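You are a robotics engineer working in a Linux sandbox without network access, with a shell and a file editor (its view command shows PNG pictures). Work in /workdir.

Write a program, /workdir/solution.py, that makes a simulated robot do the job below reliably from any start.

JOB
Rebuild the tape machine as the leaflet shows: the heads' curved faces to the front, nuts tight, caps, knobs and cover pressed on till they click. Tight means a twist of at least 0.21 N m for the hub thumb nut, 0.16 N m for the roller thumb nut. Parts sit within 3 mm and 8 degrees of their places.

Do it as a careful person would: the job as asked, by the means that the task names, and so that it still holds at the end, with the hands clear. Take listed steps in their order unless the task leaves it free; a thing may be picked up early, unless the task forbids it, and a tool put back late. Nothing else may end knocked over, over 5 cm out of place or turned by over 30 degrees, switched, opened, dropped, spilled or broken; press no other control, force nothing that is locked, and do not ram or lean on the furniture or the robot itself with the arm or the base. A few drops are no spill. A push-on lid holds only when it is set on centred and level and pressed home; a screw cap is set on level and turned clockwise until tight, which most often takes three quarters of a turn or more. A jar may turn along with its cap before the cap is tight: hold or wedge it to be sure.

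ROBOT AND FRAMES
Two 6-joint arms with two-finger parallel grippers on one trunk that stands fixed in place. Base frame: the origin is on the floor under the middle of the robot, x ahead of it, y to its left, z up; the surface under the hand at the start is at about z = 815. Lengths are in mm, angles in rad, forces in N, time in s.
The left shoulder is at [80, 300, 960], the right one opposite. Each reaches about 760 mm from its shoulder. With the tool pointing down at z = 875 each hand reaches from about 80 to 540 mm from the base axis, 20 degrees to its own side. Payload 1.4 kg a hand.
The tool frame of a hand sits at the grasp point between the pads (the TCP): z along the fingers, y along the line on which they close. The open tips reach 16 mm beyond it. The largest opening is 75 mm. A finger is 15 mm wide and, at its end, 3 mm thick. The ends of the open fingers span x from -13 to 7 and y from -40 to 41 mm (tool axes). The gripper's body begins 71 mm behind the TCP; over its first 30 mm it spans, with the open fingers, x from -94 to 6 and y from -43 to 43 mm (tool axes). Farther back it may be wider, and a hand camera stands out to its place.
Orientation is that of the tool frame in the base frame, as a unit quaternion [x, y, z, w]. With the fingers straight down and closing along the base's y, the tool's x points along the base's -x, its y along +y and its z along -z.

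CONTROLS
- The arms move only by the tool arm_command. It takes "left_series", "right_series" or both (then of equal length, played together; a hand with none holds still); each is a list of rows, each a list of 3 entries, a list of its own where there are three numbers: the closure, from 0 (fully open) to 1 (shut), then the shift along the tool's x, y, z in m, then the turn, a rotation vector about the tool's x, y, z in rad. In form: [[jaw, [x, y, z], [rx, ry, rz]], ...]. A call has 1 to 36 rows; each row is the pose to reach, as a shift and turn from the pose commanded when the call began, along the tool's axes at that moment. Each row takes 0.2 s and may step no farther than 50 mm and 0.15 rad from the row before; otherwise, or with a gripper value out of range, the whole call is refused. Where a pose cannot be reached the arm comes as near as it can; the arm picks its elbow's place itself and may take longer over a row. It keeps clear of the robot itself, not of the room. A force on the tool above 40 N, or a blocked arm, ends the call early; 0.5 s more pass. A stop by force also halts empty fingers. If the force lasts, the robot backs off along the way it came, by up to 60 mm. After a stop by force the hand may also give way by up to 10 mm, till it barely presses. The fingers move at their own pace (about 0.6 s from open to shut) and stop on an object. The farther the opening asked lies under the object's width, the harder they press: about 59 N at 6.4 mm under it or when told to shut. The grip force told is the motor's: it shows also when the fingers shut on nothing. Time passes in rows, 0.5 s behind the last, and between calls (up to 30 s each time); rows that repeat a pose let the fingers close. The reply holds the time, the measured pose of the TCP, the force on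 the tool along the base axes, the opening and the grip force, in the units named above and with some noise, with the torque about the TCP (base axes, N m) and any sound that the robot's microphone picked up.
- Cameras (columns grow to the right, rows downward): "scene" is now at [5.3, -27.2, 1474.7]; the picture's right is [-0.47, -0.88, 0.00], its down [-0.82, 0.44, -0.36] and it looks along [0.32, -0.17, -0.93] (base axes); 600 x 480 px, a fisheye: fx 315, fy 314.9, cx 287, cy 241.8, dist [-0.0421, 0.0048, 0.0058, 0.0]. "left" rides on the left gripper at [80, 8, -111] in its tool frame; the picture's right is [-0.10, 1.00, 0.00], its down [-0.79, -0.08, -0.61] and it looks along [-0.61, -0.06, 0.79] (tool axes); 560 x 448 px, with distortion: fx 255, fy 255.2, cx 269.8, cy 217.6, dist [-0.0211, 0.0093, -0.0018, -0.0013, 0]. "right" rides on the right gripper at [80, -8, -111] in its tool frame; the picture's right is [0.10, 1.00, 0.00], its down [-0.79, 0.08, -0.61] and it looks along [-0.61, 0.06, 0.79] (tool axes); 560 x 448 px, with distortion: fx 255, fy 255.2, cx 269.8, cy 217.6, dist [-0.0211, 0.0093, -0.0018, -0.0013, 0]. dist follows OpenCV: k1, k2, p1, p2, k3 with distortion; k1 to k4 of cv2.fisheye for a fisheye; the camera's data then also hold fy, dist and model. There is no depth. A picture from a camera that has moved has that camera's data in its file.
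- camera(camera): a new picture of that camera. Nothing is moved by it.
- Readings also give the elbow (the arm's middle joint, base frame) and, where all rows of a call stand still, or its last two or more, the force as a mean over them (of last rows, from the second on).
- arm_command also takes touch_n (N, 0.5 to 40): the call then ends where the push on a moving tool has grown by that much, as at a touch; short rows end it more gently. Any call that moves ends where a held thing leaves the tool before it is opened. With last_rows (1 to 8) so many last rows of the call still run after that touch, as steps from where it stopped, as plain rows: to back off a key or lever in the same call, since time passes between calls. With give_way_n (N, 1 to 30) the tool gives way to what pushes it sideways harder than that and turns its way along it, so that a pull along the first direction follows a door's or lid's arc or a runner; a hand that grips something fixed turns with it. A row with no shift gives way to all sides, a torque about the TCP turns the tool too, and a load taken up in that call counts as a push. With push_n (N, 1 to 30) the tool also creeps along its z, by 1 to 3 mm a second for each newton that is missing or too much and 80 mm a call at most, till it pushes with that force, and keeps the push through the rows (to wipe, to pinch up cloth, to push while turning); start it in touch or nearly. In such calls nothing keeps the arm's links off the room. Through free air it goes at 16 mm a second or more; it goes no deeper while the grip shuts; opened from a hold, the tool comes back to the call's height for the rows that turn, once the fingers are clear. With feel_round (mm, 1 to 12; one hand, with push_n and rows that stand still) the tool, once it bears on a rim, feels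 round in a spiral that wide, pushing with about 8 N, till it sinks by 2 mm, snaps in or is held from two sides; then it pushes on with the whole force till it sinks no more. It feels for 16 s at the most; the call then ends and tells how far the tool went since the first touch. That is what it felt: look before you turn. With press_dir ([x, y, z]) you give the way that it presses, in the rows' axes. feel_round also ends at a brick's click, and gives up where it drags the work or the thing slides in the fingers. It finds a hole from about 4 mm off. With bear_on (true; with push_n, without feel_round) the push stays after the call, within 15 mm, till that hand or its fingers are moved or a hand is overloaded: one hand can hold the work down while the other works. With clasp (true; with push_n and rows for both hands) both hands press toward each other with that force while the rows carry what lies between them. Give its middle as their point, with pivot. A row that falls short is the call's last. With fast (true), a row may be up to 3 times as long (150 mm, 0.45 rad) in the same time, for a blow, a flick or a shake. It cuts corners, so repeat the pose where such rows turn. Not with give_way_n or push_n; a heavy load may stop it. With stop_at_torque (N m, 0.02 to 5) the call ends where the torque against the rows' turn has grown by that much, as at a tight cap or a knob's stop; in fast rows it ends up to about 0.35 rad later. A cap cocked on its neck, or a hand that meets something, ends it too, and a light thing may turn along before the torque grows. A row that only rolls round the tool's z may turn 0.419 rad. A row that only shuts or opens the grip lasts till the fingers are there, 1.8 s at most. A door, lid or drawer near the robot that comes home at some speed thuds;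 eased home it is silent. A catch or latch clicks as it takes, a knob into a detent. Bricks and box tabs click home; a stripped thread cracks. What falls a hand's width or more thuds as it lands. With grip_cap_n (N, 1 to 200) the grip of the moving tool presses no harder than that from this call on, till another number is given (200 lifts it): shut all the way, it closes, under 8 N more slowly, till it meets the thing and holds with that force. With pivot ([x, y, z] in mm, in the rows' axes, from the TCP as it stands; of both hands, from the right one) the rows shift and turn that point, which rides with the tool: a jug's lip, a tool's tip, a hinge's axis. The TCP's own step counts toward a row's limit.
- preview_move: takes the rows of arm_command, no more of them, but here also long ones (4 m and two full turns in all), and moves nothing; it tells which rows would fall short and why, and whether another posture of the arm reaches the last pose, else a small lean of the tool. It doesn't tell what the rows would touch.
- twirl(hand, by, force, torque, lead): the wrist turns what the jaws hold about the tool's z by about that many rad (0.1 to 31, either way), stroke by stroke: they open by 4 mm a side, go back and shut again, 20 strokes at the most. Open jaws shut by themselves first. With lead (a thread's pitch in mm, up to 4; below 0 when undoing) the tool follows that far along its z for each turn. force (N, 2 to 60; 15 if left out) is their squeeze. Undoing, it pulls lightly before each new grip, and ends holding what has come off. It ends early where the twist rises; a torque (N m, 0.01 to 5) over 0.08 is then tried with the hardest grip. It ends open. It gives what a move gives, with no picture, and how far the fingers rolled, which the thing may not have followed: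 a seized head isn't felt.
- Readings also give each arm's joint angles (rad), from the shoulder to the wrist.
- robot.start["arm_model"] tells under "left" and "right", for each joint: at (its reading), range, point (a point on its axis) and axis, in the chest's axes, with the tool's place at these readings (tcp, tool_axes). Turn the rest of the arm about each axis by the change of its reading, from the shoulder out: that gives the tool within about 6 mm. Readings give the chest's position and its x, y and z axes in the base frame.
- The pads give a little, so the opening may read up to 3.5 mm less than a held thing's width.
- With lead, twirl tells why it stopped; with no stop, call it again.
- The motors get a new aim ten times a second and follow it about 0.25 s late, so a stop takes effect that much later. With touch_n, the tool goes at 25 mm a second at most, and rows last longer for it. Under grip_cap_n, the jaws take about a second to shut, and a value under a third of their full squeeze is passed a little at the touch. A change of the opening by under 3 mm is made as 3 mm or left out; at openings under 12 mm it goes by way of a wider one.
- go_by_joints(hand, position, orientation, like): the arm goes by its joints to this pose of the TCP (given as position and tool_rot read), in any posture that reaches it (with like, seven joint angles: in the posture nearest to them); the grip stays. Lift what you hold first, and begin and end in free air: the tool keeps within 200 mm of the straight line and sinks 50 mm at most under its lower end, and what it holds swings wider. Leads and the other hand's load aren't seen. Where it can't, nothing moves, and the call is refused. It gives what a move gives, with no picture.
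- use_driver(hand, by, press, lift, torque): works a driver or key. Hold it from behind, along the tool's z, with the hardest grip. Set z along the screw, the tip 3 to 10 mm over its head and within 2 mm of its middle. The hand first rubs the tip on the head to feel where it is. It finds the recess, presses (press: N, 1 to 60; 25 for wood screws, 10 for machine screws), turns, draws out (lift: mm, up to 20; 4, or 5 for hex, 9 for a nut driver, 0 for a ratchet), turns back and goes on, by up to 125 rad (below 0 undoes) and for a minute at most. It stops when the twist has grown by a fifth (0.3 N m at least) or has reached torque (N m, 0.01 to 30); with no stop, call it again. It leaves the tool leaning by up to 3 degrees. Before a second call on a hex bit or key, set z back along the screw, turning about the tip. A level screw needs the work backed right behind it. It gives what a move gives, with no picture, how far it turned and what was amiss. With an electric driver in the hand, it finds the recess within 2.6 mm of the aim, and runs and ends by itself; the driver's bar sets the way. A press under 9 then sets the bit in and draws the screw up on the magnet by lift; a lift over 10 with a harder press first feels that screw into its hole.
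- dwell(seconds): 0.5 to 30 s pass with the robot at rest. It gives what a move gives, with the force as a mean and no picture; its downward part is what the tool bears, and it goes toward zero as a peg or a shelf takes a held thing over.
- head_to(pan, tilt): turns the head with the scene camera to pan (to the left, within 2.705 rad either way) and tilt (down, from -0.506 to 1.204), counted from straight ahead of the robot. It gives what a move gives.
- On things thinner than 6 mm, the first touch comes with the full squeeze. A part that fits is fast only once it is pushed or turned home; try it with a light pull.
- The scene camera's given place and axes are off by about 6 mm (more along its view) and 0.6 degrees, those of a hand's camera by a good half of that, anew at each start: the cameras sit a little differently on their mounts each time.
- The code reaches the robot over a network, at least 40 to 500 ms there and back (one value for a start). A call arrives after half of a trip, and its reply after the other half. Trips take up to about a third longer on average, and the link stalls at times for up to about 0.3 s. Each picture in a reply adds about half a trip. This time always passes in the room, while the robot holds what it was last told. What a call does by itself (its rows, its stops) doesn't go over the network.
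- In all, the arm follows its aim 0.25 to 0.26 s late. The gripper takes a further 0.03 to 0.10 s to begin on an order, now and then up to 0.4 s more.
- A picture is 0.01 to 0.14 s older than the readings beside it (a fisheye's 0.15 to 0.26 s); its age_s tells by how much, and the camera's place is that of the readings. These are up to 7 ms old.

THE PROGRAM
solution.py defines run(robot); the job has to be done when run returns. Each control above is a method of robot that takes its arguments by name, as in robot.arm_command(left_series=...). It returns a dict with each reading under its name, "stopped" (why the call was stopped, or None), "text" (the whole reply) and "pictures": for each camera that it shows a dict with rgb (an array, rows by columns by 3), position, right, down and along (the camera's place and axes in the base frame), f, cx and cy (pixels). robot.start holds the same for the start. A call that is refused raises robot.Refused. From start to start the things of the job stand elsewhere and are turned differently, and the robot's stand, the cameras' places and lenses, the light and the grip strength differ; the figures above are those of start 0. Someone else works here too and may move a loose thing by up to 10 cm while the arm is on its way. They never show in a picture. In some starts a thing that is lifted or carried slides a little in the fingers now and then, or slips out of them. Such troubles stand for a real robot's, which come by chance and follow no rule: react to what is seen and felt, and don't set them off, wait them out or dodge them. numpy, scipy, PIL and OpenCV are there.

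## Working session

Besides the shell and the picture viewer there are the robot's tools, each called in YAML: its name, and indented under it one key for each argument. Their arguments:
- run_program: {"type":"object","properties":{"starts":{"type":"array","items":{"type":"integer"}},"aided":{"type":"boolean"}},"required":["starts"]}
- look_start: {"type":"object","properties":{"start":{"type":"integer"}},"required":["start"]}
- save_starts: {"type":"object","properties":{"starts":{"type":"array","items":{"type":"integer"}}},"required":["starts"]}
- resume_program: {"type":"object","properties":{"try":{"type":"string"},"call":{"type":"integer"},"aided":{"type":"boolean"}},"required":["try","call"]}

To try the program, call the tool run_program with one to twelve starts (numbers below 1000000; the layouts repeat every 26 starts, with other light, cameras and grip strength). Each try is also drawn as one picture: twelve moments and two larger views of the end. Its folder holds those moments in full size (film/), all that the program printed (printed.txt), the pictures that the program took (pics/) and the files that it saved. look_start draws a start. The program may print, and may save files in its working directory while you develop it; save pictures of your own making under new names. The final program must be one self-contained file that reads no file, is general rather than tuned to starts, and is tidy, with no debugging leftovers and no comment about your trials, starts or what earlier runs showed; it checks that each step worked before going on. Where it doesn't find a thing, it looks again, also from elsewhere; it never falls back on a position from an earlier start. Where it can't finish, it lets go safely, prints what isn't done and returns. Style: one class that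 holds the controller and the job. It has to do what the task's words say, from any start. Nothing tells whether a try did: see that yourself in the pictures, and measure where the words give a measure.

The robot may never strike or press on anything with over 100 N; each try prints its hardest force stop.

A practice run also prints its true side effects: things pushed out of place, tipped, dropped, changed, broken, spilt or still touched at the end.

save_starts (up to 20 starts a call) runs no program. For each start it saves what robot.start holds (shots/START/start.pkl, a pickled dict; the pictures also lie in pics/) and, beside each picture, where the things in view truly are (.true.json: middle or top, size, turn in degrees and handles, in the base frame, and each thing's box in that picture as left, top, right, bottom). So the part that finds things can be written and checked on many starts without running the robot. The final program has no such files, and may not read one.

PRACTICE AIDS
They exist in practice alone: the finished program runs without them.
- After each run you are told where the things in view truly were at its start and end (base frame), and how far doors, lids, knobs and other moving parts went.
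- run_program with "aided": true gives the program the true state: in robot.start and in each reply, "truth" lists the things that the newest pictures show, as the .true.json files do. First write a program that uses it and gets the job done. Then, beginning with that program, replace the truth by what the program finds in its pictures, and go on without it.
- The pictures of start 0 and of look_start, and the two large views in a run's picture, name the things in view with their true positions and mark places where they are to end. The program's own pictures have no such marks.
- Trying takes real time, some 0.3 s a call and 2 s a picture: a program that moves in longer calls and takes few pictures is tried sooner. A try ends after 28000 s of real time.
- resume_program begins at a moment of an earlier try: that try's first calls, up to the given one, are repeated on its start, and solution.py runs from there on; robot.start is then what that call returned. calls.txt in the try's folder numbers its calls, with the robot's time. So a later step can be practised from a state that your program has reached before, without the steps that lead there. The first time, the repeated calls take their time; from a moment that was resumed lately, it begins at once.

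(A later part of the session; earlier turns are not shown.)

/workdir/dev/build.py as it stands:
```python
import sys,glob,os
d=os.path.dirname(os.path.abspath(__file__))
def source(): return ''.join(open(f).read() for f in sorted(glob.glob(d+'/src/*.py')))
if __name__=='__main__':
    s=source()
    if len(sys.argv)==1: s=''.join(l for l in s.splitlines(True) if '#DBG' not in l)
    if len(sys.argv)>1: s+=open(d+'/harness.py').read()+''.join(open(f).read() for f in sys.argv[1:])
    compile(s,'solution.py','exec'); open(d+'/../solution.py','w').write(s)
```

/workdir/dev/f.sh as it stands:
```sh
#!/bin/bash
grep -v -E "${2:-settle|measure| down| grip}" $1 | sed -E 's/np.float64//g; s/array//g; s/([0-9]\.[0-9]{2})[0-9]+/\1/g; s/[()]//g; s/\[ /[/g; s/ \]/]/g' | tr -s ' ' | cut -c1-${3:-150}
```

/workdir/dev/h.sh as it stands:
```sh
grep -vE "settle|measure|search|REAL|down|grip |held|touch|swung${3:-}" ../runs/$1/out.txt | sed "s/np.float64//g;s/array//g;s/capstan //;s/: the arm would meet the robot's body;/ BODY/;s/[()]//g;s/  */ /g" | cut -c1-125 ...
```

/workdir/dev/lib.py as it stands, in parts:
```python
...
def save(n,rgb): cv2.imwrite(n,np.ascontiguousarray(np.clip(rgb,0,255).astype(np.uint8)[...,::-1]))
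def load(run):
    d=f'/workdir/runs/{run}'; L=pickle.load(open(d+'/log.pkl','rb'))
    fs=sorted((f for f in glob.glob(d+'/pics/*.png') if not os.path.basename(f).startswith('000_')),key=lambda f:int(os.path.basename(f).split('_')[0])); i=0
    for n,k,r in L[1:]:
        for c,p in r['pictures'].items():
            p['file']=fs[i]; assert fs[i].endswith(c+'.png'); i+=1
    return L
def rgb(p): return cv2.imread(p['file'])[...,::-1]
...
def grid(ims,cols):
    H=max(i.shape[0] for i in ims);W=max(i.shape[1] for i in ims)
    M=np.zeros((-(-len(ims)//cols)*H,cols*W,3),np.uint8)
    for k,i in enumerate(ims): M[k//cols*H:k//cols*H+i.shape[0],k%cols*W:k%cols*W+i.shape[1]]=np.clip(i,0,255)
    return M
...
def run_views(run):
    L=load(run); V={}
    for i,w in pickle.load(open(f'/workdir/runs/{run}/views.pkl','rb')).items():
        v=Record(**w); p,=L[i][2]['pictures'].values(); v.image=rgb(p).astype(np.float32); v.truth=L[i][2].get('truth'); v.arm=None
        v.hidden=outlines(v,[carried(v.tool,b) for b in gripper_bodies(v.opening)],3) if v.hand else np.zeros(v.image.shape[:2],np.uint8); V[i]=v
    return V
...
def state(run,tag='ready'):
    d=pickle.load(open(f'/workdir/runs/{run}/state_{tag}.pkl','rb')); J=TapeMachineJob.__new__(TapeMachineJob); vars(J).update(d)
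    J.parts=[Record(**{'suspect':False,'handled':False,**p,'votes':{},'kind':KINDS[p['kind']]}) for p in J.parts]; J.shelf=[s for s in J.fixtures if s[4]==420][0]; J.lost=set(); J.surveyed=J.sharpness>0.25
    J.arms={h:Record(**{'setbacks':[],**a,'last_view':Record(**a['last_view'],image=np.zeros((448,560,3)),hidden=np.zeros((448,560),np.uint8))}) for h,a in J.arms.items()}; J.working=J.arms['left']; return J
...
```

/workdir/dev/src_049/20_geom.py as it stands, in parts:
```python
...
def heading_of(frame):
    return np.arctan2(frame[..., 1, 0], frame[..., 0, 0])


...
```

View /workdir/runs/050_start1012/film.png

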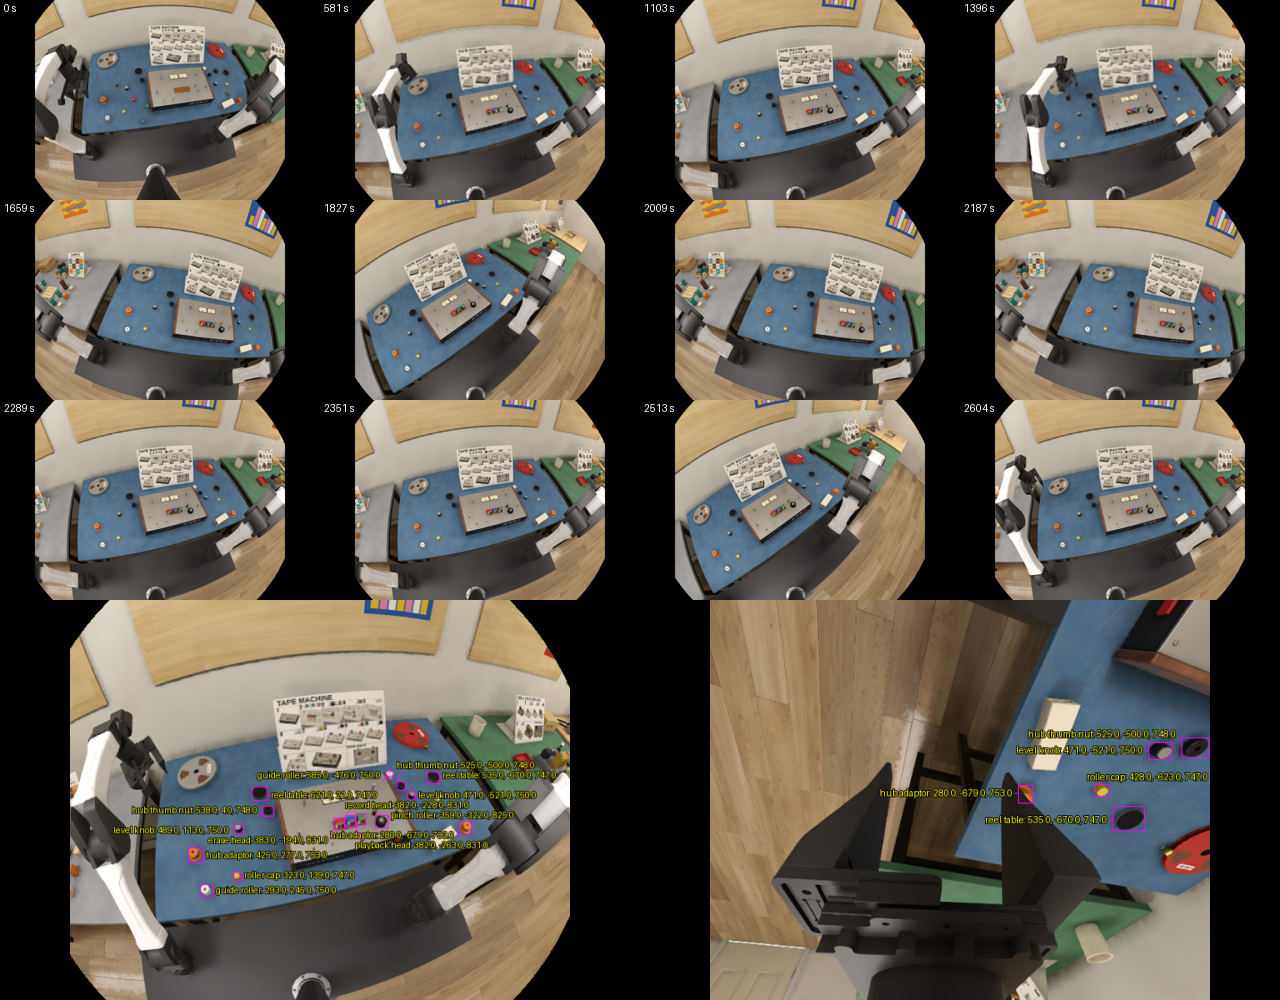

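```bash
cd /workdir/dev; cat lib.py; cat t124.py | head -40; grep -n "heard\|thud" -r ../runs/050_start1012/calls.txt | head
```

```text
"""offline: the program's code, plus replay of logged runs"""
import build,pickle,glob,json,os
def say(*a): pass
exec(compile(build.source(),'src','exec'))
np.set_printoptions(precision=2,suppress=True,linewidth=200)
def save(n,rgb): cv2.imwrite(n,np.ascontiguousarray(np.clip(rgb,0,255).astype(np.uint8)[...,::-1]))
def load(run):
    d=f'/workdir/runs/{run}'; L=pickle.load(open(d+'/log.pkl','rb'))
    fs=sorted((f for f in glob.glob(d+'/pics/*.png') if not os.path.basename(f).startswith('000_')),key=lambda f:int(os.path.basename(f).split('_')[0])); i=0
    for n,k,r in L[1:]:
        for c,p in r['pictures'].items():
            p['file']=fs[i]; assert fs[i].endswith(c+'.png'); i+=1
    return L
def rgb(p): return cv2.imread(p['file'])[...,::-1]
class Refused(Exception): pass
class Replay:
    Refused=Refused
    def __init__(s,run): s.L=load(run); s.start=s.L[0][2]; s.i=0; s.t=0; s.log=[]
    def __getattr__(s,n):
        def f(**k):
            s.i+=1
            if s.i>=len(s.L): raise EOFError
            m,kk,r=s.L[s.i]
            if m!=n: raise EOFError(f'diverged at {s.i}: {m} vs {n}')
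            s.t=r.get('time',s.t); s.last=r
            return {**r,'pictures':{c:{**p,'rgb':rgb(p)} for c,p in r['pictures'].items()}}
        return f
def grid(ims,cols):
    H=max(i.shape[0] for i in ims);W=max(i.shape[1] for i in ims)
    M=np.zeros((-(-len(ims)//cols)*H,cols*W,3),np.uint8)
    for k,i in enumerate(ims): M[k//cols*H:k//cols*H+i.shape[0],k%cols*W:k%cols*W+i.shape[1]]=np.clip(i,0,255)
    return M
def cached(n):
    C=pickle.load(open(f'/workdir/dev/cache/{n}.pkl','rb'))
    C['views']=[Record(**{**w,'image':w['image'].astype(np.float32),'hidden':w['hidden'].astype(np.uint8)}) for w in C['views']]
    C['arms']={h:Record(**a) for h,a in C['arms'].items()}
    return Record(**C)
def crop(v,p,half_mm,size=200,rot=None):
    """crop round a 3D point"""
    c=project(v,np.array([p],float))[0]; dist=np.linalg.norm(v.pose[:3,3]-p); s=half_mm/dist*v.focal[0]/(size/2)
    if rot is None: rot=not v.fisheye
    g=(np.arange(size)-size/2+.5)*s*(-1 if rot else 1)
    m=np.stack(np.broadcast_arrays(c[0]+g[None],c[1]+g[:,None]),-1).astype(np.float32)
    im=cv2.remap(v.image,m[...,0],m[...,1],cv2.INTER_CUBIC)
    return im,(lambda q:(project(v,q)-c)/s*(-1 if rot else 1)+size/2-.5)
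def run_views(run):
    L=load(run); V={}
    for i,w in pickle.load(open(f'/workdir/runs/{run}/views.pkl','rb')).items():
        v=Record(**w); p,=L[i][2]['pictures'].values(); v.image=rgb(p).astype(np.float32); v.truth=L[i][2].get('truth'); v.arm=None
        v.hidden=outlines(v,[carried(v.tool,b) for b in gripper_bodies(v.opening)],3) if v.hand else np.zeros(v.image.shape[:2],np.uint8); V[i]=v
    return V
def overlay(v,kind,F,half=None,size=200,label='',more=()):
    im,f=crop(v,F[:3,3]+kind.height/2*UP,half or kind.radius*1.3+8,size); im=np.ascontiguousarray(np.clip(im,0,255).astype(np.uint8))
    for G,col in ((F,(255,0,255)),*((G,(0,255,0)) for G in more)):
        for p in f(carried(G,part_edges(kind,(inverse(G)@v.pose)[:3,3])[:,:3])): cv2.circle(im,(int(round(p[0])),int(round(p[1]))),0,col,1)
    cv2.putText(im,str(label),(2,11),0,.38,(255,255,0),1); return im
def state(run,tag='ready'):
    d=pickle.load(open(f'/workdir/runs/{run}/state_{tag}.pkl','rb')); J=TapeMachineJob.__new__(TapeMachineJob); vars(J).update(d)
    J.parts=[Record(**{'suspect':False,'handled':False,**p,'votes':{},'kind':KINDS[p['kind']]}) for p in J.parts]; J.shelf=[s for s in J.fixtures if s[4]==420][0]; J.lost=set(); J.surveyed=J.sharpness>0.25
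    J.arms={h:Record(**{'setbacks':[],**a,'last_view':Record(**a['last_view'],image=np.zeros((448,560,3)),hidden=np.zeros((448,560),np.uint8))}) for h,a in J.arms.items()}; J.working=J.arms['left']; return J
def job_at(run,v,tag='ready'):
    J=state(run,tag); J.parts=[]
    for n,F,s in v.parts:
        p=new_part(KINDS[n],F); p.seated=s; p.sharpness=0.4; J.parts.append(p)
    J.blockers=lambda view:[s for s in J.fixtures if s[7]>TABLE]+[s for p in J.parts if not J.sought(p) for s in part_solids(p.kind,p.pose)]
    for p in J.parts:
        if p.seated: p.seat=p.pose
    return J
def label(k): return k.name+('' if k is k.upright else str(k.attitude[2,:3].round().astype(int)).replace(' ',''))
from lib import *
import traceback
r=Replay('048_start334')
import lib
G=globals()
# replay with the source of that run
src=open('../runs/048_start334/solution.py').read()
ns={}; exec(compile(src,'run','exec'),ns)
J_=ns['TapeMachineJob']; f0=J_.forget; o0=J_.observe; fp=ns['find_parts']
def forget(self,part,*a,**k):
    if self.robot.log and len(self.robot.log)>28: print('  forget',len(self.robot.log)-1,part.kind.name,part.pose[:2,3].round(),k,traceback.extract_stack()[-2].name)
    f0(self,part,*a,**k)
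def find_parts(v,*a):
    out=fp(v,*a)
    if v.call in(29,47):
        for ms in out:
            b=max(ms,key=lambda m:m.score); print('  found',v.call,b.kind.name,b.pose[:2,3].round(),round(float(ns['heading_of'](b.pose)),2),round(b.score),round(b.shown),round(b.whole))
    return out
def observe(self,v):
    if v.call in(29,47): print('before',v.call,[(p.kind.name,p.pose[:2,3].round().tolist(),round(float(ns['heading_of'](p.pose)),2),round(float(p.sharpness),2)) for p in self.parts if p.pose[1,3]<-300 and p.pose[0,3]<-100])
    out=o0(self,v)
    if v.call in(29,47): print('after',v.call,[(p.kind.name,p.pose[:2,3].round().tolist(),round(float(ns['heading_of'](p.pose)),2),round(float(p.sharpness),2),p in out) for p in self.parts if p.pose[1,3]<-300 and p.pose[0,3]<-100])
    if v.call>=47: raise SystemExit
    return out
J_.forget=forget; J_.observe=observe; ns['find_parts']=find_parts; ns['dump']=lambda *a:None
ns['experiment'](ns['Logged'](r))
```

```bash
cd /workdir/dev; cat > t126.py <<'E'
from lib import *
import sys
L=load(sys.argv[1]); a,b=int(sys.argv[2]),int(sys.argv[3]); nm=sys.argv[4]
last=None
for i,(n,k,r) in enumerate(L):
    if a<=i<=b and 'heard' in r['text']: print(i,r['time'],r['text'].partition('heard')[2][:100].split('\n')[0])
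    t=r.get('truth')
    if t and i>=a-10:
        it=t if isinstance(t,list) else [x for v in t.values() for x in v]
        for x in it:
            if nm in str(x.get('name')):
                s=str({k:v for k,v in x.items() if k in('middle','top')})
                if s!=last: print(i,s); last=s
E
python3 t126.py 050_start1012 128 150 "roller thumb" | head -20; tail -5 ../runs/050_start1012/printed.txt | cut -c1-300
```

```text
134 349.7 : thud
```

```bash
cd /workdir/dev; cat > t127.py <<'E'
from lib import *
import sys
L=load(sys.argv[1]); ids=[int(a) for a in sys.argv[2:]]
ims=[]
for i in ids:
    for c,p in L[i][2]['pictures'].items():
        im=np.ascontiguousarray(rgb(p)); cv2.putText(im,f'{i} {c}',(4,16),0,.6,(255,255,0),2); ims.append(im)
save('m.png',grid(ims,3))
E
python3 - <<'E'
from lib import *
L=load('050_start1012')
for i in range(128,146): print(i,L[i][0],L[i][2]['time'],list(L[i][2]['pictures']),L[i][2].get('right_position'))
t=L[0][2]['truth']; print(type(t), str(t)[:300])
print(L[134][2]['text'][:600])
E
```

```text
128 arm_command 337.9 [] [350.8, -605.3, 791.0]Traceback (most recent call last):
  File "<stdin>", line 3, in <module>
KeyError: 'time'
```

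```bash
cd /workdir/dev; python3 - <<'E'
from lib import *
L=load('050_start1012')
for i in range(128,146): print(i,L[i][0],L[i][2].get('time'),list(L[i][2]['pictures']),L[i][2].get('right_position'))
t=L[0][2]['truth']; print(type(t), str(t)[:300])
print(L[134][2]['text'][:600])
E
```

```text
128 arm_command 337.9 [] [350.8, -605.3, 791.0]
129 camera None ['right'] None
130 arm_command 343.1 [] [350.0, -606.8, 781.7]
131 arm_command 344.4 [] [351.0, -609.5, 764.5]
132 camera None ['right'] None
133 arm_command 346.3 [] [349.7, -607.8, 761.8]
134 arm_command 349.7 [] [389.0, -408.1, 891.0]
135 arm_command 350.5 [] [389.0, -408.1, 891.0]
136 arm_command 351.3 [] [389.0, -408.1, 891.0]
137 arm_command 354.0 [] [89.4, -547.1, 994.0]
138 head_to 355.4 [] [89.3, -546.9, 994.0]
139 dwell 356.5 [] [89.3, -546.9, 994.0]
140 camera None ['scene'] None
141 head_to 358.2 [] [89.3, -546.9, 994.0]
142 dwell 359.3 [] [89.3, -546.9, 994.0]
143 camera None ['scene'] None
144 head_to 360.8 [] [89.3, -546.8, 994.0]
145 dwell 361.8 [] [89.3, -546.8, 994.0]
<class 'list'> [{'name': 'reel table', 'centre': [621.0, 22.0, 747.0], 'size': [56.0, 56.0, 14.0], 'yaw': 164.0, 'tilt': 0, 'foot_top_z': [740.0, 754.0]}, {'name': 'hub adaptor', 'centre': [425.0, 277.0, 753.0], 'size': [48.0, 48.0, 26.0], 'yaw': 155.0, 'tilt': 0, 'foot_top_z': [740.0, 766.0]}, {'name': 'guide rol
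time: 349.7
left_position: [90.5, 548.6, 993.4]
left_tool_rot: [-0.663, 0.749, -0.002, -0.002]
left_contact_force: [0.9, 0.6, 0.1]
left_moment: [0.01, 0.05, 0.01]
left_gripper_width: 22.9
left_grip_force: 0.0
left_joint angles: [-1.449, 0.089, 0.0, 1.681, 1.375, 1.571, 0.0]
left_elbow: [65.2, 343.0, 1222.9]
right_position: [389.0, -408.1, 891.0]
right_tool_rot: [0.164, 0.986, 0.005, 0.006]
right_contact_force: [-0.8, 0.5, 0.1]
right_moment: [0.0, -0.03, -0.01]
right_gripper_width: 0.0
right_grip_force: 42.0
right_joint angles: [-0.325, 0.487, 0.0, 1.573, 1.073, 1.559, 0.005]
right_elbow: [196.
```

```bash
cd /workdir/dev; sed -i "s/('middle','top')/('centre','tilt')/" t126.py; python3 t126.py 050_start1012 128 150 "roller thumb" | head -20;  python3 t127.py 050_start1012 132 140 143 146
```

```text
134 349.7 : thud
```

```bash
cd /workdir/dev; python3 - <<'E'
from lib import *
L=load('050_start1012')
import collections
c=collections.Counter()
for i,(n,k,r) in enumerate(L):
    for x in r.get('truth') or []:
        c[x['name']]+=1
        if 'roller thumb' in x['name']: print(i,x)
print(c)
E
```

```text
Counter({'reel table': 2150, 'hub adaptor': 2150, 'guide roller': 2150, 'hub thumb nut': 2150, 'level knob': 1849, 'roller cap': 1440, 'erase head': 1075, 'record head': 1075, 'playback head': 1075, 'pinch roller': 1075, 'capstan sleeve': 739, 'head cover': 272})
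```

View /workdir/dev/m.png

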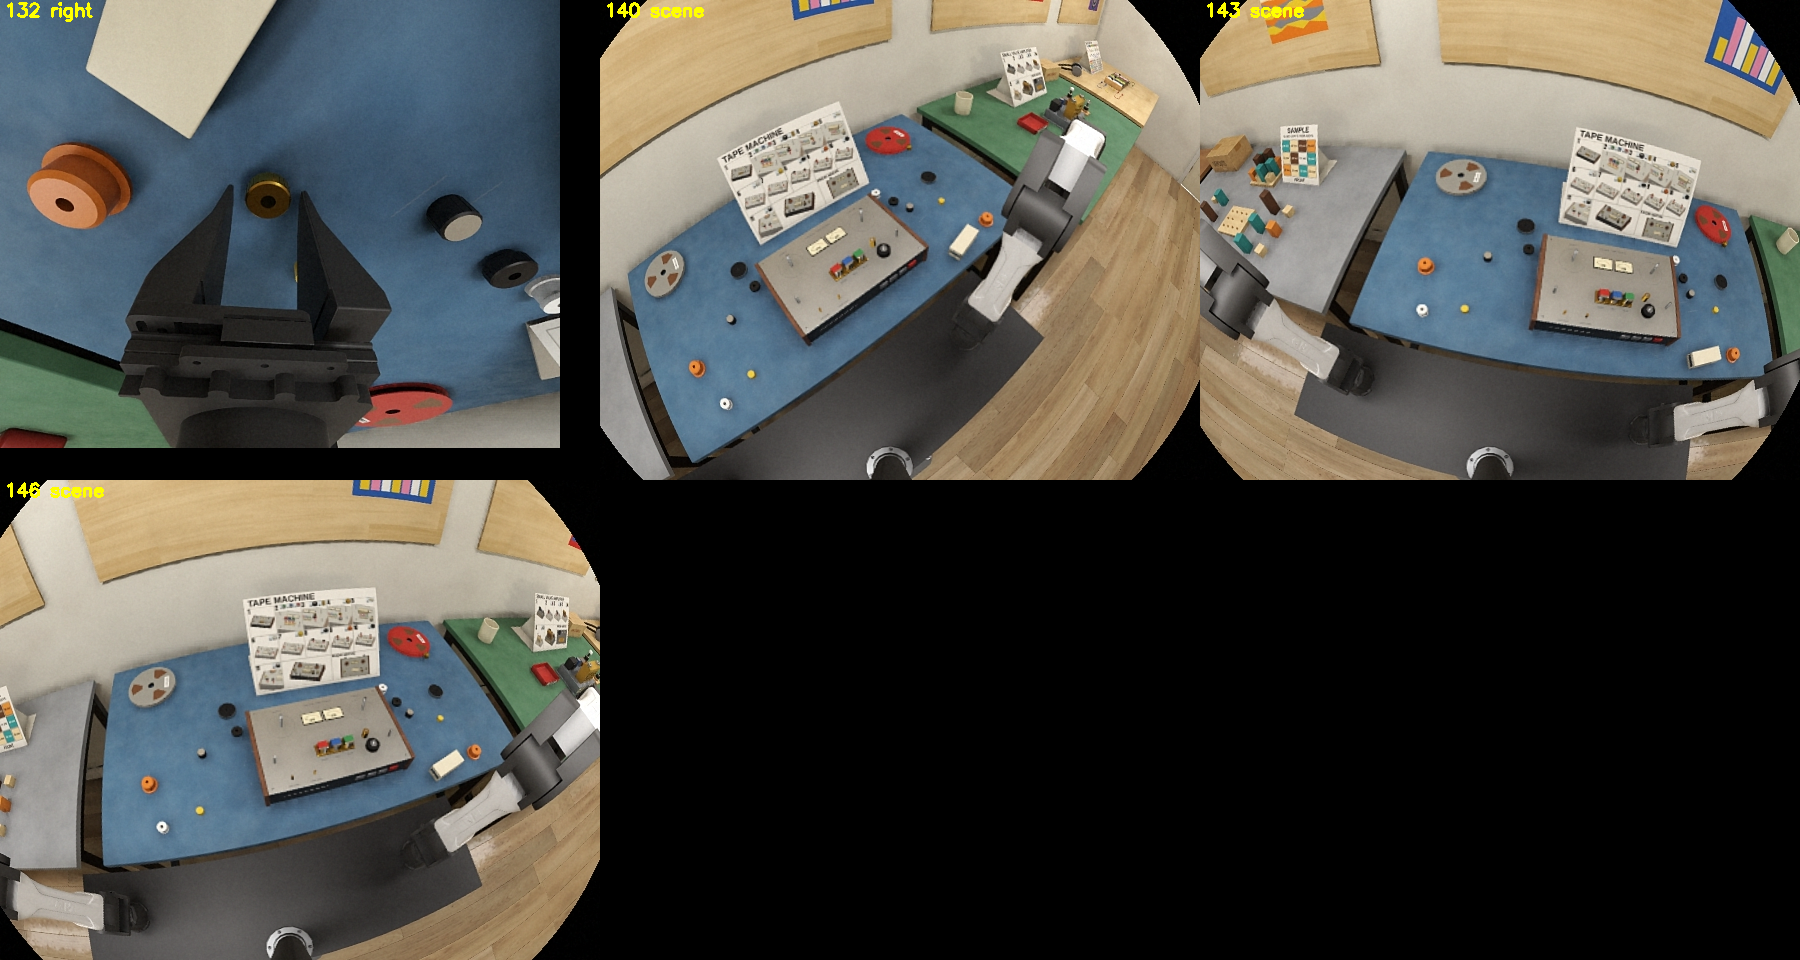

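```bash
cd /workdir/dev; cat > t128.py <<'E'
from lib import *
V=run_views('050_start1012'); J=state('050_start1012')
sp=[s for s in J.fixtures]
for s in sp[-6:]: print(np.round(s,1))
print(J.deck[:3,3],heading_of(J.deck))
E
python3 t128.py; cat src/45_find.py | sed -n 1,260p
```

```text
[338.  -61.2  -0.   84.  210.    0.  -75.   31. ]
[350.  -61.6  -0.   72.  210.    0.  -75.   84. ]
[362. -62.  -0.  60. 210.   0. -75. 137.]
[374.  -62.3  -0.   48.  210.    0.  -75.  190. ]
[ 363. -466.    0.    0.    0.   99.  -75.  -57.]
[370.  496.    0.    0.    0.   97.9 -75.  -57. ]
[ 433.58 -229.16  815.  ] 0.007563282672643274


# ---------------------------------------------------------------------------------------------------- finding things

def part_faces(kind):
    """Spots on a part that may show, as rows of place (3), normal (3), area and the number of their paint."""
    shape, paints = kind.upright, list(PAINTS)
    top, side, steel, black = (paints.index(paint) for paint in (*shape.paints, "steel", "black"))
    half, step = shape.box or (shape.grip / 2,) * 2, max(2.5, shape.radius / 5.5)
    x, y = (np.ravel(a) for a in np.meshgrid(*((np.arange(n) + 0.5) / n * 2 * h - h for h in half for n in [round(2 * h / step)])))
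    area, radius, head = 4 * half[0] * half[1] / len(x), np.hypot(x, y), shape.name in HEAD_HUES
    if shape.box:
        along = np.linspace(-0.8, 0.8, 5)
        rim = np.vstack([vectors(*pair, 0) for s in (1, -1) for pair in ((along, s), (s, along))])
        normals, rim = np.trunc(rim), rim * (*half, 0)
        plain = (rim[:, 0] > -5.5) | (not head)
        rim, normals = rim[plain], normals[plain]
        widths, bright = np.abs(normals[:, :2]) @ half[::-1] * 2 / 5, head & (x < -5.5)
        on_top = on_foot = (x > head_front(y)) | (not head)
        holes = head & (np.min([np.hypot(x - hole[0], y - hole[1]) for hole in HEAD_HOLES], 0) < 2.3)
    else:
        normals = circle(14)
        rim, widths = normals * half[0], np.full(14, 2 * np.pi * half[0] / 14)
        on_foot, holes, bright = radius < half[0] - 0.5, radius < shape.bore, (radius < 9.3) & (shape.name == "pinch roller")
        on_top = on_foot & (radius > shape.profile[-1, 0])
    faces = [np.column_stack([vectors(x, y, z), np.tile(normal, (len(x), 1)), np.full(len(x), area), paint])[kept]
             for z, normal, paint, kept in ((shape.height, UP, np.where(bright, steel, top), on_top),
                                            (0, -UP, np.select([holes, bright], [black, steel], side), on_foot))]
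    for share in (0.2, 0.5, 0.8)[shape.fit == "screw":]:
        faces.append(np.column_stack([rim + share * shape.height * UP, normals, widths * shape.height / 3, np.full(len(rim), side)]))
    if head and kind.attitude[2, 0] < -0.5:
        faces.append(np.array([(head_front(y), y, z, -1, 0, 0, 58, steel) for y in (-7, 0, 7) for z in (5, 11.5, 18)]))
    faces = np.vstack(faces)
    faces[:, :3], faces[:, 3:6] = carried(kind.attitude, faces[:, :3]), faces[:, 3:6] @ kind.attitude[:3, :3].T
    faces[:, 7] += faces[:, 5] < 0.6
    return faces[faces[:, 5] > -0.5]


FACES = {shape: part_faces(shape) for kind in KINDS.values() for shape in (kind, *FALLEN[kind])}


def tones(image):
    """Colours as brightness, redness and greenness."""
    red, green, blue = np.moveaxis(np.log(image + 8), -1, 0)
    return np.stack([(red + green + blue) / 3, red - blue, green - (red + blue) / 2], -1)


PANEL_GRID = plan_grid(4 - DECK_HALF, DECK_HALF - 4, 2, 8.0)


def panel_tones(view):
    return tones(sample(cv2.GaussianBlur(view.image, (0, 0), 0.8), project(view, PANEL_GRID)))


def tone_density(tone, paint):
    """How likely tones, taken against the table's, are for a paint: its middle tone and its spread."""
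    middle, spread = np.array(paint, np.float32).reshape(2, 3)
    return (1 + (((tone - middle) / spread) ** 2).sum(-1) / 5) ** -4 * (0.073 / spread.prod())


def head_spots():
    """Spots on a head, as rows of place (3), normal (3) and 1 where they are coloured, 0 where they are steel."""
    across, along, heights = np.array([-9.5, -5, 0, 5, 9.5]), np.array([[-2.0], [3], [8]]), np.array([[5.0], [11], [18]])
    patches = [(vectors(head_front(across), across, heights), unit(vectors(-1, across / 9, 0)), 0),
               (vectors(11.5, 0.8 * across, heights), (1, 0, 0), 1)]
    for side, end in ((1, 23), (-1, 0)):
        patches += [(vectors(-8, across / 2, end), side * UP, 0), (vectors(along, 0.8 * across, end), side * UP, 1),
                    (vectors(along.T, 12 * side, heights), (0, side, 0), 1)]
    return np.vstack([np.concatenate([places, normals + 0 * places, coloured + 0 * places[..., :1]], -1).reshape(-1, 7)
                      for places, normals, coloured in patches])


HEAD_SPOTS = head_spots()


def face_contrast(view, kind, frame):
    """How much more of its colour a head shows on its body than on its steel face, where a pose has these."""
    frame = frame @ kind.attitude
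    places = carried(frame, HEAD_SPOTS[:, :3])
    facing = np.maximum(((HEAD_SPOTS[:, 3:6] @ frame[:3, :3].T) * unit(view.pose[:3, 3] - places)).sum(1) - 0.1, 0) + 1e-6
    hues = tones(sample(view.image, project(view, places))) @ HEAD_HUES[kind.name]
    body, face = facing * HEAD_SPOTS[:, 6], facing * (1 - HEAD_SPOTS[:, 6])
    return (np.average(hues, weights=body) - np.average(hues, weights=face)) * min(face.sum() / 0.3, 1)


def end_contrast(view, kind, frame):
    """How plainly a part that is steel at one end and black at the other shows the end that a pose turns up."""
    ring = circle(14) * kind.radius
    end, ground = (np.median(tones(sample(view.image, project(view, carried(frame, spots))))[:, 0])
                   for spots in (0.6 * ring + kind.height * UP, 1.7 * ring))
    lightness = end - ground + 0.5 * (frame[2, 3] > TABLE / 2)
    return lightness if (kind.paints[0] == "steel") == (kind is kind.upright) else -lightness


def merit(view, kind, fit):
    """How well a fit shows a part, by its edges and its colours."""
    contrast = 1.0
    if kind.name in HEAD_HUES:
        contrast = face_contrast(view, kind, fit.pose)
    elif set(kind.paints) == {"steel", "black"} and not kind.box:
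        contrast = end_contrast(view, kind, fit.pose)
    return fit.hits * fit.share * (0.3 + np.clip(contrast, -0.15, 0.3))


def lines_of_sight(view):
    """The direction in which every other pixel of every other row looks."""
    def direction(slopes):
        size = np.linalg.norm(slopes, axis=-1, keepdims=True) + 1e-9
        return np.concatenate([slopes * np.sin(size) / size, np.cos(size)] if view.fisheye else [slopes, 1 + 0 * size], -1)

    wanted = np.stack(np.meshgrid(*(np.arange(0.5, count, 2) for count in view.image.shape[1::-1])), -1)
    slopes = (wanted - view.centre) / view.focal
    for _ in range(4):
        slopes += (wanted - pixels(view, direction(slopes))) / view.focal
    return unit(direction(slopes)) @ view.pose[:3, :3].T


def read_colours(view, table, solids):
    """Note for each pixel how far it can see, whether it shows bare table or case, and how much it speaks for each paint."""
    def enlarged(layer):
        return cv2.resize(layer.astype(np.float32), view.image.shape[1::-1], interpolation=cv2.INTER_NEAREST)

    eye, rays = view.pose[:3, 3], lines_of_sight(view)
    to_table = (TABLE - eye[2]) / np.minimum(rays[..., 2], -1e-3)
    blocked = first_hits(eye, rays, solids, 2.0)
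    blocked[rays @ view.pose[:3, 2] < 0.45] = 0
    view.depth = enlarged(np.minimum(blocked, 2000)) * (view.hidden == 0)
    ground = eye + rays * to_table[..., None]
    view.solids, margin = [[*solid[:6], TABLE - 50, solid[7]] for solid in solids if solid[6] == TABLE], 6 if view.located else 14
    clear = (to_table < first_hits(eye, rays, view.solids, margin)) & (to_table < blocked)
    view.open = (enlarged(clear & (distances(ground - 20 * UP, [table]) < -10)) > 0) & (view.hidden == 0)
    case = (enlarged(first_hits(eye, rays, view.solids[:1], margin) < np.minimum(to_table, blocked)) > 0) & (view.hidden == 0)
    shaded = enlarged(distances(ground + UP, [solid for solid in solids if solid[4] > 100 and solid[7] > TABLE + 30], 60) < 60)
    tone = tones(cv2.GaussianBlur(view.image, (0, 0), 0.6))
    near = view.open & (enlarged((np.abs(ground[..., :2] - (20, 0)) < (210, 560)).all(-1)) > 0)
    if near.sum() < 2000:
        return False
    tone -= np.median(tone[near], 0)
    for widening in (2.5, 1.5):
        bare = np.exp(-((tone / np.multiply(BARE_TABLE[3:], widening)) ** 2).sum(-1) / 2) * view.open
        sums = cv2.GaussianBlur(cv2.resize(np.dstack([tone * bare[..., None], bare]), None, None, 0.125, 0.125, cv2.INTER_AREA), (0, 0), 5)
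        tone -= cv2.resize(sums[..., :3] / (sums[..., 3:] + 0.02), view.image.shape[1::-1])
    tone[view.image.min(2) > 238] = (0.6, 0.5, -0.035)
    table_only, other = 0.9 * tone_density(tone, BARE_TABLE), 0.1 * tone_density(tone, ANY_PAINT)
    bare = table_only + 0.15 * (np.maximum(shaded, case) * sum(tone_density(tone, paint) for paint in SHADOWS)
                                + case * sum(tone_density(tone, paint) for paint in CASE_PAINTS))
    view.tone, view.known = tone, view.open | case
    view.bare, view.explained = ((density / (density + other) * view.known).astype(np.float32) for density in (bare, table_only))
    view.evidence = [(np.log(0.15 + 0.85 * tone_density(tone, paint) / (bare + other)) * np.where(view.known, 1, 0.25)).astype(np.float32)
                     for paint in PAINTS.values()]
    return True


def likeness(view, kind, frames):
    """For a part at each of the poses: how much the colours speak for it, the area that shows, and its whole area."""
    faces = FACES[kind]
    points = carried(frames, faces[:, :3])
    toward = view.pose[:3, 3] - points
    spots, distance = project(view, points), np.linalg.norm(toward, axis=-1)
    area = np.maximum(((faces[:, 3:6] @ np.swapaxes(frames[:, :3, :3], 1, 2)) * toward).sum(-1), 0) / distance * faces[:, 6]
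    shown = area * (sample(view.depth, spots) > distance - 4)
    score = sum((sample(view.evidence[int(paint)], spots[:, faces[:, 7] == paint]) * shown[:, faces[:, 7] == paint]).sum(1)
                for paint in set(faces[:, 7]))
    return score, shown.sum(1), area.sum(1)


def best_match(view, kind, places):
    """The pose near some places at which a part fits the colours best."""
    yaws = np.arange(0, np.pi * (1 if kind is COVER else 2), np.pi / 6) if kind.box else np.zeros(1)
    frames = pose(places[:, None], about(2, yaws)).reshape(-1, 4, 4)
    step, match = max(3.0, kind.radius / 6), None
    while step > 0.6:
        score, shown, whole = likeness(view, kind, frames)
        score += 150 * np.minimum(distances(carried(frames, part_hull(kind)[::2]), view.solids).min(1) + 3, 0)
        best = np.argmax(score)
        if match and score[best] < match.score + 1:
            step /= 2
        match = Record(kind=kind, pose=frames[best], score=score[best], shown=shown[best], whole=whole[best])
        turns = np.array([0, 1, -1] if kind.box else [0]) * step / kind.radius
        frames = (match.pose @ pose(NEIGHBOURS[:, None] * step, about(2, turns))).reshape(-1, 4, 4)
    if np.linalg.norm(match.pose[:3, 3] - places.mean(0)) > kind.radius + 15:
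        match.score = min(match.score, 0)
    return match


def find_parts(view, places, kinds):
    """What stands at any of the places: for each thing, the best match of each of the kinds."""
    eye, found = view.pose[:3, 3], []
    foreign = cv2.GaussianBlur(view.known - view.bare, (0, 0), 1)
    in_view = sample(view.depth, project(view, places + 14 * UP)) > np.linalg.norm(places - eye, axis=-1) - 20
    places = places[in_view & (np.max([sample(foreign, project(view, places + height * UP)) for height in (8, 13)], 0) > 0.4)]
    if not 0 < len(places) < 30000:
        return found
    scores = np.max([likeness(view, kind, pose(places))[0] for kind in kinds if kind is not COVER], 0)
    for _ in range(40):
        if scores.max() < 40:
            break
        place = places[np.argmax(scores)]
        off = np.linalg.norm(places - place, axis=1)
        matches = [best_match(view, kind, places[off < kind.radius + 4][::1 + int(kind.radius ** 2 / 150)]) for kind in kinds]
        best = max(matches, key=lambda match: match.score)
        hull = carried(best.pose, part_hull(best.kind))
        covered, around = (outlines(view, [hull], margin) for margin in (2, int(6 + 12 * view.focal[0] / np.linalg.norm(place - eye))))
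        around = (around > covered) & view.known
        if (best.score > 0.6 * best.shown and best.shown > 0.2 * best.whole and view.known[covered > 0].mean() > 0.3
                and view.bare[around].sum() > 0.4 * around.sum()):
            found.append(matches)
            view.explained = np.maximum(view.explained, covered)
            for layer in view.evidence:
                layer[covered > 0] = np.minimum(layer[covered > 0], 0)
        scores[(off < 8) | (sample(covered, project(view, places + 10 * UP)) > 0)] = 0
    return found


def leaflet_solids(frame):
    """The leaflet leans back on its stand; the frame lies in the middle of its front edge."""
    return [block(*(frame[:2, 3] + frame[:2, 0] * (96 + 12 * step)), 96 - 12 * step, 210, TABLE, TABLE + 53 * (step + 1), heading_of(frame))
            for step in range(5)]


def find_furnishings(views, shelf):
    """The table's top, which may run on under the robot's shelf, and as solids the leaflet and the other large things on it."""
    def foreignness(points):
        """1 where the pictures show no bare table, -1 where they do, 0 where they can't tell."""
        return np.mean([sample(view.open * (1 - 2 * view.explained), project(view, points)) for view in views], 0)

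    grid = plan_grid((-500, -1000), (900, 1000), 5, TABLE)
    shown = foreignness(grid)
    count, labels, sizes, _ = cv2.connectedComponentsWithStats(cv2.erode((shown < -0.2).astype(np.uint8), np.ones((5, 5))))
    near = [label for label in range(1, count) if sizes[label, 4] > 200 and np.abs(grid[labels == label][:, :2]).max(1).min() < 300]
    top = grid[np.isin(labels, near)]
    top = np.vstack([top, top[distances(top * (1, 1, 0), [shelf], 60) < 44] - (40, 0, 0)])
    centre, size, turn = cv2.minAreaRect(top[:, :2].astype(np.float32))
    table = block(*centre, size[0] / 2 + 10, size[1] / 2 + 10, TABLE - 100, TABLE, np.radians(turn))

    along = np.linspace(-200, 200, 21)
    rises = np.linspace(5, 60, 8)
    inner = np.vstack([vectors(2, along, 5)] + [vectors(rises * 0.45, side * 203, rises) for side in (1, -1)])
    outer = np.vstack([vectors(-8, along, 0)] + [vectors(rises * 0.45, side * 222, rises) for side in (1, -1)])
    frames = pose(plan_grid((130, -450), (480, 450), 10, TABLE).reshape(-1, 1, 3), about(2, np.arange(-0.5, 0.51, 0.05))).reshape(-1, 4, 4)
    for step in (5, 3, 2, 1, 0):
        scores = np.concatenate([(foreignness(carried(some, inner)) - foreignness(carried(some, outer))).mean(1)
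                                 for some in np.array_split(frames, 1 + len(frames) // 5000)])
        leaflet = frames[np.argmax(scores)]
        frames = (leaflet @ pose(NEIGHBOURS[:, None] * step, about(2, np.array([0, 1, -1]) * step / 250))).reshape(-1, 4, 4)
    solids = leaflet_solids(leaflet) if scores.max() > 0.4 else []

    covered = (shown > 0) & (distances(grid - 20 * UP, [table], 1) < -5)
    for view in views:
        covered &= unblocked(grid, view.pose[:3, 3], solids, 10)
    thickness = 5 * cv2.distanceTransform(cv2.morphologyEx(covered.astype(np.uint8), cv2.MORPH_CLOSE, np.ones((3, 3))), cv2.DIST_L2, 5)
    while thickness.max() > 48:
        middle = grid.reshape(-1, 3)[np.argmax(thickness)]
        ring = circle(40)
        middles = middle + plan_grid((-40, -40), (41, 41), 3, 0).reshape(-1, 1, 3)
        contrast = foreignness(middles + ring * (SPOOL_RADIUS - 5) + 12 * UP) - foreignness(middles + ring * (SPOOL_RADIUS + 9) + 6 * UP)
        middle, radius = middles[np.argmax(contrast.mean(1)), 0], max(thickness.max(), SPOOL_RADIUS) + 8
        solids.append(cylinder(*middle[:2], radius, TABLE, TABLE + 18))
        thickness[np.linalg.norm(grid - middle, axis=-1) < radius + 20] = 0
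    return table, solids
```

```bash
cd /workdir/dev; for s in 1013 1014 1015 1016 1017 1018 1019 1020 1021 1023 1025; do echo "--- $s $(tail -1 ../runs/050_start$s/calls.txt)"; grep -E "TROUBLE|changed|SHORT" ../runs/050_start$s/out.txt | sed "s/np.float64//g;s/array//g" | cut -c1-170 | head -12; done; python3 - <<'E'
from lib import *
for s in (1015,1016):
    L=pickle.load(open(f'/workdir/runs/050_start{s}/log.pkl','rb'))
    for i,(n,k,r) in enumerate(L):
        if r.get('stopped') and 'torque' not in r['stopped'] and 'twist' not in r['stopped']: print(s,i,r['time'],r['stopped'][:150])
E
```

```text
--- 1013 669 1857.7 s camera
  TROUBLE 389.6 the record head does not sit well in the fingers
  TROUBLE 610.0 the capstan sleeve did not go onto its post
  changed capstan sleeve [-96. -44.]
  changed reel table [ 171. -254.]
--- 1014 468 1372.1 s camera
  changed record head [-23. 320.]
--- 1015 587 1546.0 s camera
  TROUBLE 125.1 stopped in row 5 (right hand): the force on the tool passed its limit at 40 N (the readings are from after the stop); the commanded pose is now the measur
  changed playback head [ 77. 234.]
  changed reel table [193. 226.]
  changed reel table [187. 225.]
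--- 1016 555 1548.6 s camera
  changed playback head [-32. 220.]
  TROUBLE 615.2 stopped in row 4 (right hand): the force on the tool passed its limit at 40 N (the readings are from after the stop); the commanded pose is now the measur
--- 1017 595 1716.1 s camera
  changed record head [-152.  122.]
  changed record head [-146.  122.]
  TROUBLE 218.5 the record head does not sit well in the fingers
  changed playback head [-97. 227.]
  changed pinch roller [-147.  -38.]
  changed capstan sleeve [-41. -83.]
  TROUBLE 552.8 the fingers did not come down round the capstan sleeve
  changed reel table [  44. -381.]
  TROUBLE 1088.2 stopped in row 11 (right hand): the held thing left the tool; the commanded pose is now the measured one
  changed level knob [-143. -142.]
--- 1018 537 1354.1 s camera
  changed record head [-162.  276.]
  changed record head [-166.  280.]
  changed record head [-162.  276.]
  changed record head [-166.  280.]
  TROUBLE 314.9 the pinch roller did not go onto its post
--- 1019 632 1907.7 s camera
  TROUBLE 335.8 stopped in row 8 (left hand): the held thing left the tool; the commanded pose is now the measured one
  TROUBLE 433.9 stopped in row 20 (left hand): the arm was blocked (forearm on something outside); the commanded pose is now the measured one
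--- 1020 493 1297.9 s camera
--- 1021 568 1426.6 s camera
  changed playback head [-164.  134.]
  changed playback head [-174.  134.]
  TROUBLE 282.1 the capstan sleeve did not go onto its post
  TROUBLE 360.1 stopped in row 12 (right hand): the held thing left the tool; the commanded pose is now the measured one
--- 1023 753 1944.4 s camera
  TROUBLE 181.8 the head cover did not come down behind the reel table
  TROUBLE 204.8 the head cover did not come down behind the reel table
  TROUBLE 247.4 the head cover did not come down behind the reel table
  TROUBLE 362.5 the head cover did not come down behind the reel table
  TROUBLE 576.8 the head cover did not come down behind the reel table
  changed playback head [-73. 239.]
  changed playback head [-78. 239.]
  changed playback head [-72. 240.]
  changed playback head [-78. 238.]
--- 1025 710 2027.9 s camera
  TROUBLE 152.4 stopped in row 6 (right hand): the held thing left the tool; the commanded pose is now the measured one
  changed erase head [-108.  225.]
  TROUBLE 422.4 stopped in row 5 (left hand): the held thing left the tool; the commanded pose is now the measured one
  changed erase head [-108.  221.]
  TROUBLE 528.3 the fingers did not come down round the erase head
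  changed erase head [-111.  214.]
  changed erase head [-110.  213.]
  changed playback head [-181.  229.]
  TROUBLE 660.7 the playback head does not sit well in the fingers
  TROUBLE 872.6 the pinch roller did not go onto its post
1015 44 125.1 stopped in row 5 (right hand): the force on the tool passed its limit at 40 N (the readings are from after the stop); the commanded pose is now the me
1015 337 886.5 stopped in row 6 (left hand): the arm was blocked; the commanded pose is now the measured one
1016 204 615.2 stopped in row 4 (right hand): the force on the tool passed its limit at 40 N (the readings are from after the stop); the commanded pose is now the me
```

```bash
cd /workdir/dev; for s in 1015 1016; do ./f.sh ../runs/050_start$s/out.txt "settle" 150 | grep -B9 -m1 "passed its limit"; echo; done;  ./f.sh ../runs/050_start1019/out.txt "settle" 150 | grep -B12 -A6 -m1 "forearm"
```

```text
 search ['reel table', 'hub thumb nut'] 0 1958
 measure 33 True [0.1 0.2 0.3] [0.5 -0.2 -0.2] 133 151
== aside reel table 95.9 34 [178. 93.] 'right', 10.7, 12.5, [-40., -380., -75.]
 measure 35 False [1.7 2.4 2.6] [-1.1 -0.6 -1.3] 170 171
 measure 37 False [2. 2.2 2.1] [0. 0. 0.] 0 0
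 measure 42 True [0.1 0.1 0.1] [0. 0. 0.] 0 0
 down [ 1.82 3.08 -10. ]
 TROUBLE 125.1 stopped in row 5 right hand: the force on the tool passed its limit at 40 N the readings are from after the stop; the commanded pose is

 grip 13.9 16.0 [-0.78 0.36 0.76]
 held 192 True [0.3 0. 0.] [-0.4 0.8 -0. 0.] 60 67 
 peck [-4.74 3.68] [-5.91 -1.86 24.76] 26.0 2.9
 peck [0. 0.] [1.62 1.06 10.37] 24.8 0.5
 IN capstan sleeve 2 sight [0.07 0.03 -1. ] across [-0.79 0.61] middle [0.12 0.05] landed [1.62 1.06 10.37] top -1.24
 home [-0.37 -0.91 -0.23] [-3.9 4. 2.]
 height 197 True -1.2 felt -0.2 [-0.2 -0.1] -0.0 66 67 askew [-0.2 -0.1 -1.1] 66 67 T[1. 0. 0.] 0
== roller thumb nut 589.2 198 [-84. -265.] True 'right', 1.5, 1.5, 'pitch', 0.1, ''
 measure 200 False [2.1 2.1 1.3] [0.2 -0.2 0.1] 48 51
 TROUBLE 615.2 stopped in row 4 right hand: the force on the tool passed its limit at 40 N the readings are from after the stop; the commanded pose is

 TROUBLE 335.8 stopped in row 8 left hand: the held thing left the tool; the commanded pose is now the measured one
 search ['record head'] 0 2895
 examine 124 True record head [1 0 0] [-165. 257. -75.] 2.5 109 127 T[0. 2. -0.] 90
 examine 126 True record head [1 0 0] [-165. 257. -75.] 2.5 115 127 T[0. 2. -0.] 90
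 examine 128 True record head [1 0 0] [-165. 257. -75.] 2.5 89 92 T[0. 2. -0.] 90
== record head [1 0 0] 393.4 129 [-165. 257.] True 'left', 0.3, 0.3, 'pitch', 0.2, ''
 measure 130 False [1.3 1.2 0.9] [0.5 2.9 -0.5] 100 107
 measure 133 False [1.5 1.3 0.9] [0.9 -0.6 -0.] 82 103
 down [-0.1 -1.54 -1.69]
 grip 23.2 24.0 [0.1 -0.12 0.4]
== regrip record head left 416.3 135 -1.0 0.2 0.88 0.0 [ 0. 300. -75.] 0.81
 held 136 False [-14.1 -0.1 -5.9] [-0.6 0.6 -1.1 -0.8] 84 115 TURNED
 TROUBLE 433.9 stopped in row 20 left hand: the arm was blocked forearm on something outside; the commanded pose is now the measured one
== regrip record head left 435.1 140 -1.0 0.21 0.88 0.0 [20. 300. -75.] 0.82
 held 141 False [-3.7 -0.6 -5.4] [-0.8 -0.9 -1.7 -0.3] 87 115 
 touch [4.57 -1.46 1.14] [4.1 0.4 1.2]
 swung [0.12 0.28 -0.64] [0.1 -0.2 -0.4] 23.2
 held 149 False [-1.7 -0.2 -0.1] [0.3 2.6 0.1 -0.2] 72 91 TURNED
== regrip record head left 459.2 150 0.0 -0.66 0.0 0.0 [ 0. 120. 0.] 2.42
```

```bash
cd /workdir/dev; cat > t129.py <<'E'
from lib import *
import sys
L=pickle.load(open(f'/workdir/runs/{sys.argv[1]}/log.pkl','rb')); h=sys.argv[4]
for i in range(int(sys.argv[2]),int(sys.argv[3])+1):
    n,k,r=L[i]
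    print(i,n,r.get('time'),len(k.get(h+'_series',[])),r.get(h+'_position'),r.get(h+'_contact_force'),r.get(h+'_gripper_width'),np.round(r.get(h+'_joint angles',[]),2),(r.get('stopped') or '')[:50])
E
python3 t129.py 050_start1015 34 45 right; python3 t129.py 050_start1016 198 206 right; python3 t129.py 050_start1019 134 140 left; python3 t127.py 050_start1015 35 37 42; cp m.png m_a.png;  python3 t127.py 050_start1016 200 ; cp m.png m_b.png
```

```text
34 arm_command 105.3 7 [703.5, -102.7, 907.9] [3.0, 0.7, 1.0] 75.0 [ 0.37  1.04  0.    0.84  0.48  1.58 -1.73] 
35 camera None 0 None None None [] 
36 arm_command 110.8 19 [649.8, -176.7, 807.4] [-13.3, -3.9, 1.7] 70.0 [0.21 1.24 0.   0.61 0.78 1.62 0.1 ] 
37 camera None 0 None None None [] 
38 arm_command 114.6 13 [641.6, -183.1, 786.3] [5.1, 1.0, -0.4] 70.0 [0.2  1.26 0.   0.62 0.78 1.62 0.1 ] 
39 arm_command 117.8 13 [645.8, -179.7, 800.8] [-13.7, -2.7, 0.4] 70.0 [0.21 1.24 0.   0.63 0.78 1.62 0.1 ] 
40 arm_command 121.0 13 [642.6, -182.0, 788.2] [-13.3, -3.1, 0.3] 70.0 [0.21 1.25 0.   0.64 0.76 1.62 0.1 ] 
41 arm_command 122.2 3 [650.2, -178.9, 787.1] [1.5, -0.2, -0.5] 70.0 [0.21 1.26 0.   0.64 0.73 1.62 0.1 ] 
42 camera None 0 None None None [] 
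43 arm_command 123.5 3 [667.2, -173.8, 802.5] [-6.2, -0.8, 1.2] 70.0 [0.21 1.31 0.   0.5  0.76 1.62 0.11] 
44 arm_command 125.1 5 [647.8, -179.0, 778.2] [-8.4, -2.1, -0.2] 70.0 [0.21 1.33 0.   0.52 0.81 1.62 0.12] stopped in row 5 (right hand): the force on the to
45 arm_command 125.9 0 [651.6, -177.6, 787.0] [6.8, 1.1, 0.1] 70.0 [0.21 1.31 0.   0.54 0.79 1.62 0.12] 
198 arm_command 596.6 0 [90.4, -547.5, 994.2] [-0.2, -1.7, 0.5] 43.0 [-1.44  0.09  0.    1.68  1.38  1.58  0.  ] 
199 arm_command 602.6 27 [240.0, -400.3, 793.0] [0.7, 0.7, 1.5] 40.1 [-0.36 -0.    0.    2.66  0.45  1.5  -1.79] 
200 camera None 0 None None None [] 
201 arm_command 607.5 13 [239.2, -391.4, 784.3] [0.1, 0.1, -0.7] 40.1 [-0.33  0.02  0.    2.68  0.41  1.48 -1.76] 
202 arm_command 610.7 13 [241.3, -391.0, 785.8] [0.2, 0.4, 0.5] 40.1 [-0.32  0.02  0.    2.68  0.41  1.49 -1.75] 
203 arm_command 613.9 13 [240.4, -393.4, 787.2] [-1.5, 1.7, 1.5] 40.1 [-0.34  0.02  0.    2.67  0.42  1.49 -1.76] 
204 arm_command 615.2 4 [240.9, -392.8, 776.3] [-1.2, -0.6, -0.4] 40.1 [-0.33  0.06  0.    2.69  0.35  1.49 -1.75] stopped in row 4 (right hand): the force on the to
205 arm_command 616.0 0 [240.9, -392.8, 776.3] [-1.1, -0.1, 0.0] 40.1 [-0.33  0.07  0.    2.69  0.35  1.49 -1.75] 
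206 arm_command 616.8 1 [240.9, -392.8, 776.3] [-0.2, 0.2, 0.4] 40.1 [-0.33  0.07  0.    2.69  0.35  1.49 -1.75] 
134 arm_command 416.3 5 [253.1, 428.8, 758.1] [0.4, 0.1, 0.9] 23.2 [-0.53  0.32  0.    2.46  0.34  1.42 -1.1 ] 
135 arm_command 420.1 14 [423.0, 467.6, 777.1] [0.5, 0.6, 1.1] 23.2 [-0.42  0.72  0.    1.67  0.59  1.57 -0.09] 
136 camera None 0 None None None [] 
137 arm_command 429.0 36 [423.0, 469.2, 793.3] [-1.6, 0.6, 1.5] 22.7 [-0.07  0.9   0.    1.66  0.53  2.65  0.09] 
138 arm_command 433.9 36 [439.2, 483.3, 834.0] [0.9, -0.1, 0.3] 22.7 [-0.05  1.05  0.    1.47  0.73  3.1   0.34] stopped in row 20 (left hand): the arm was blocked
139 arm_command 435.1 1 [440.5, 483.2, 832.0] [1.0, 0.5, 0.5] 22.7 [-0.05  1.05  0.    1.47  0.72  3.09  0.35] 
140 arm_command 440.5 22 [439.8, 463.8, 783.4] [1.4, 0.5, 0.2] 22.7 [-0.41  0.73  0.    1.62  0.6   1.55 -0.07] 
```

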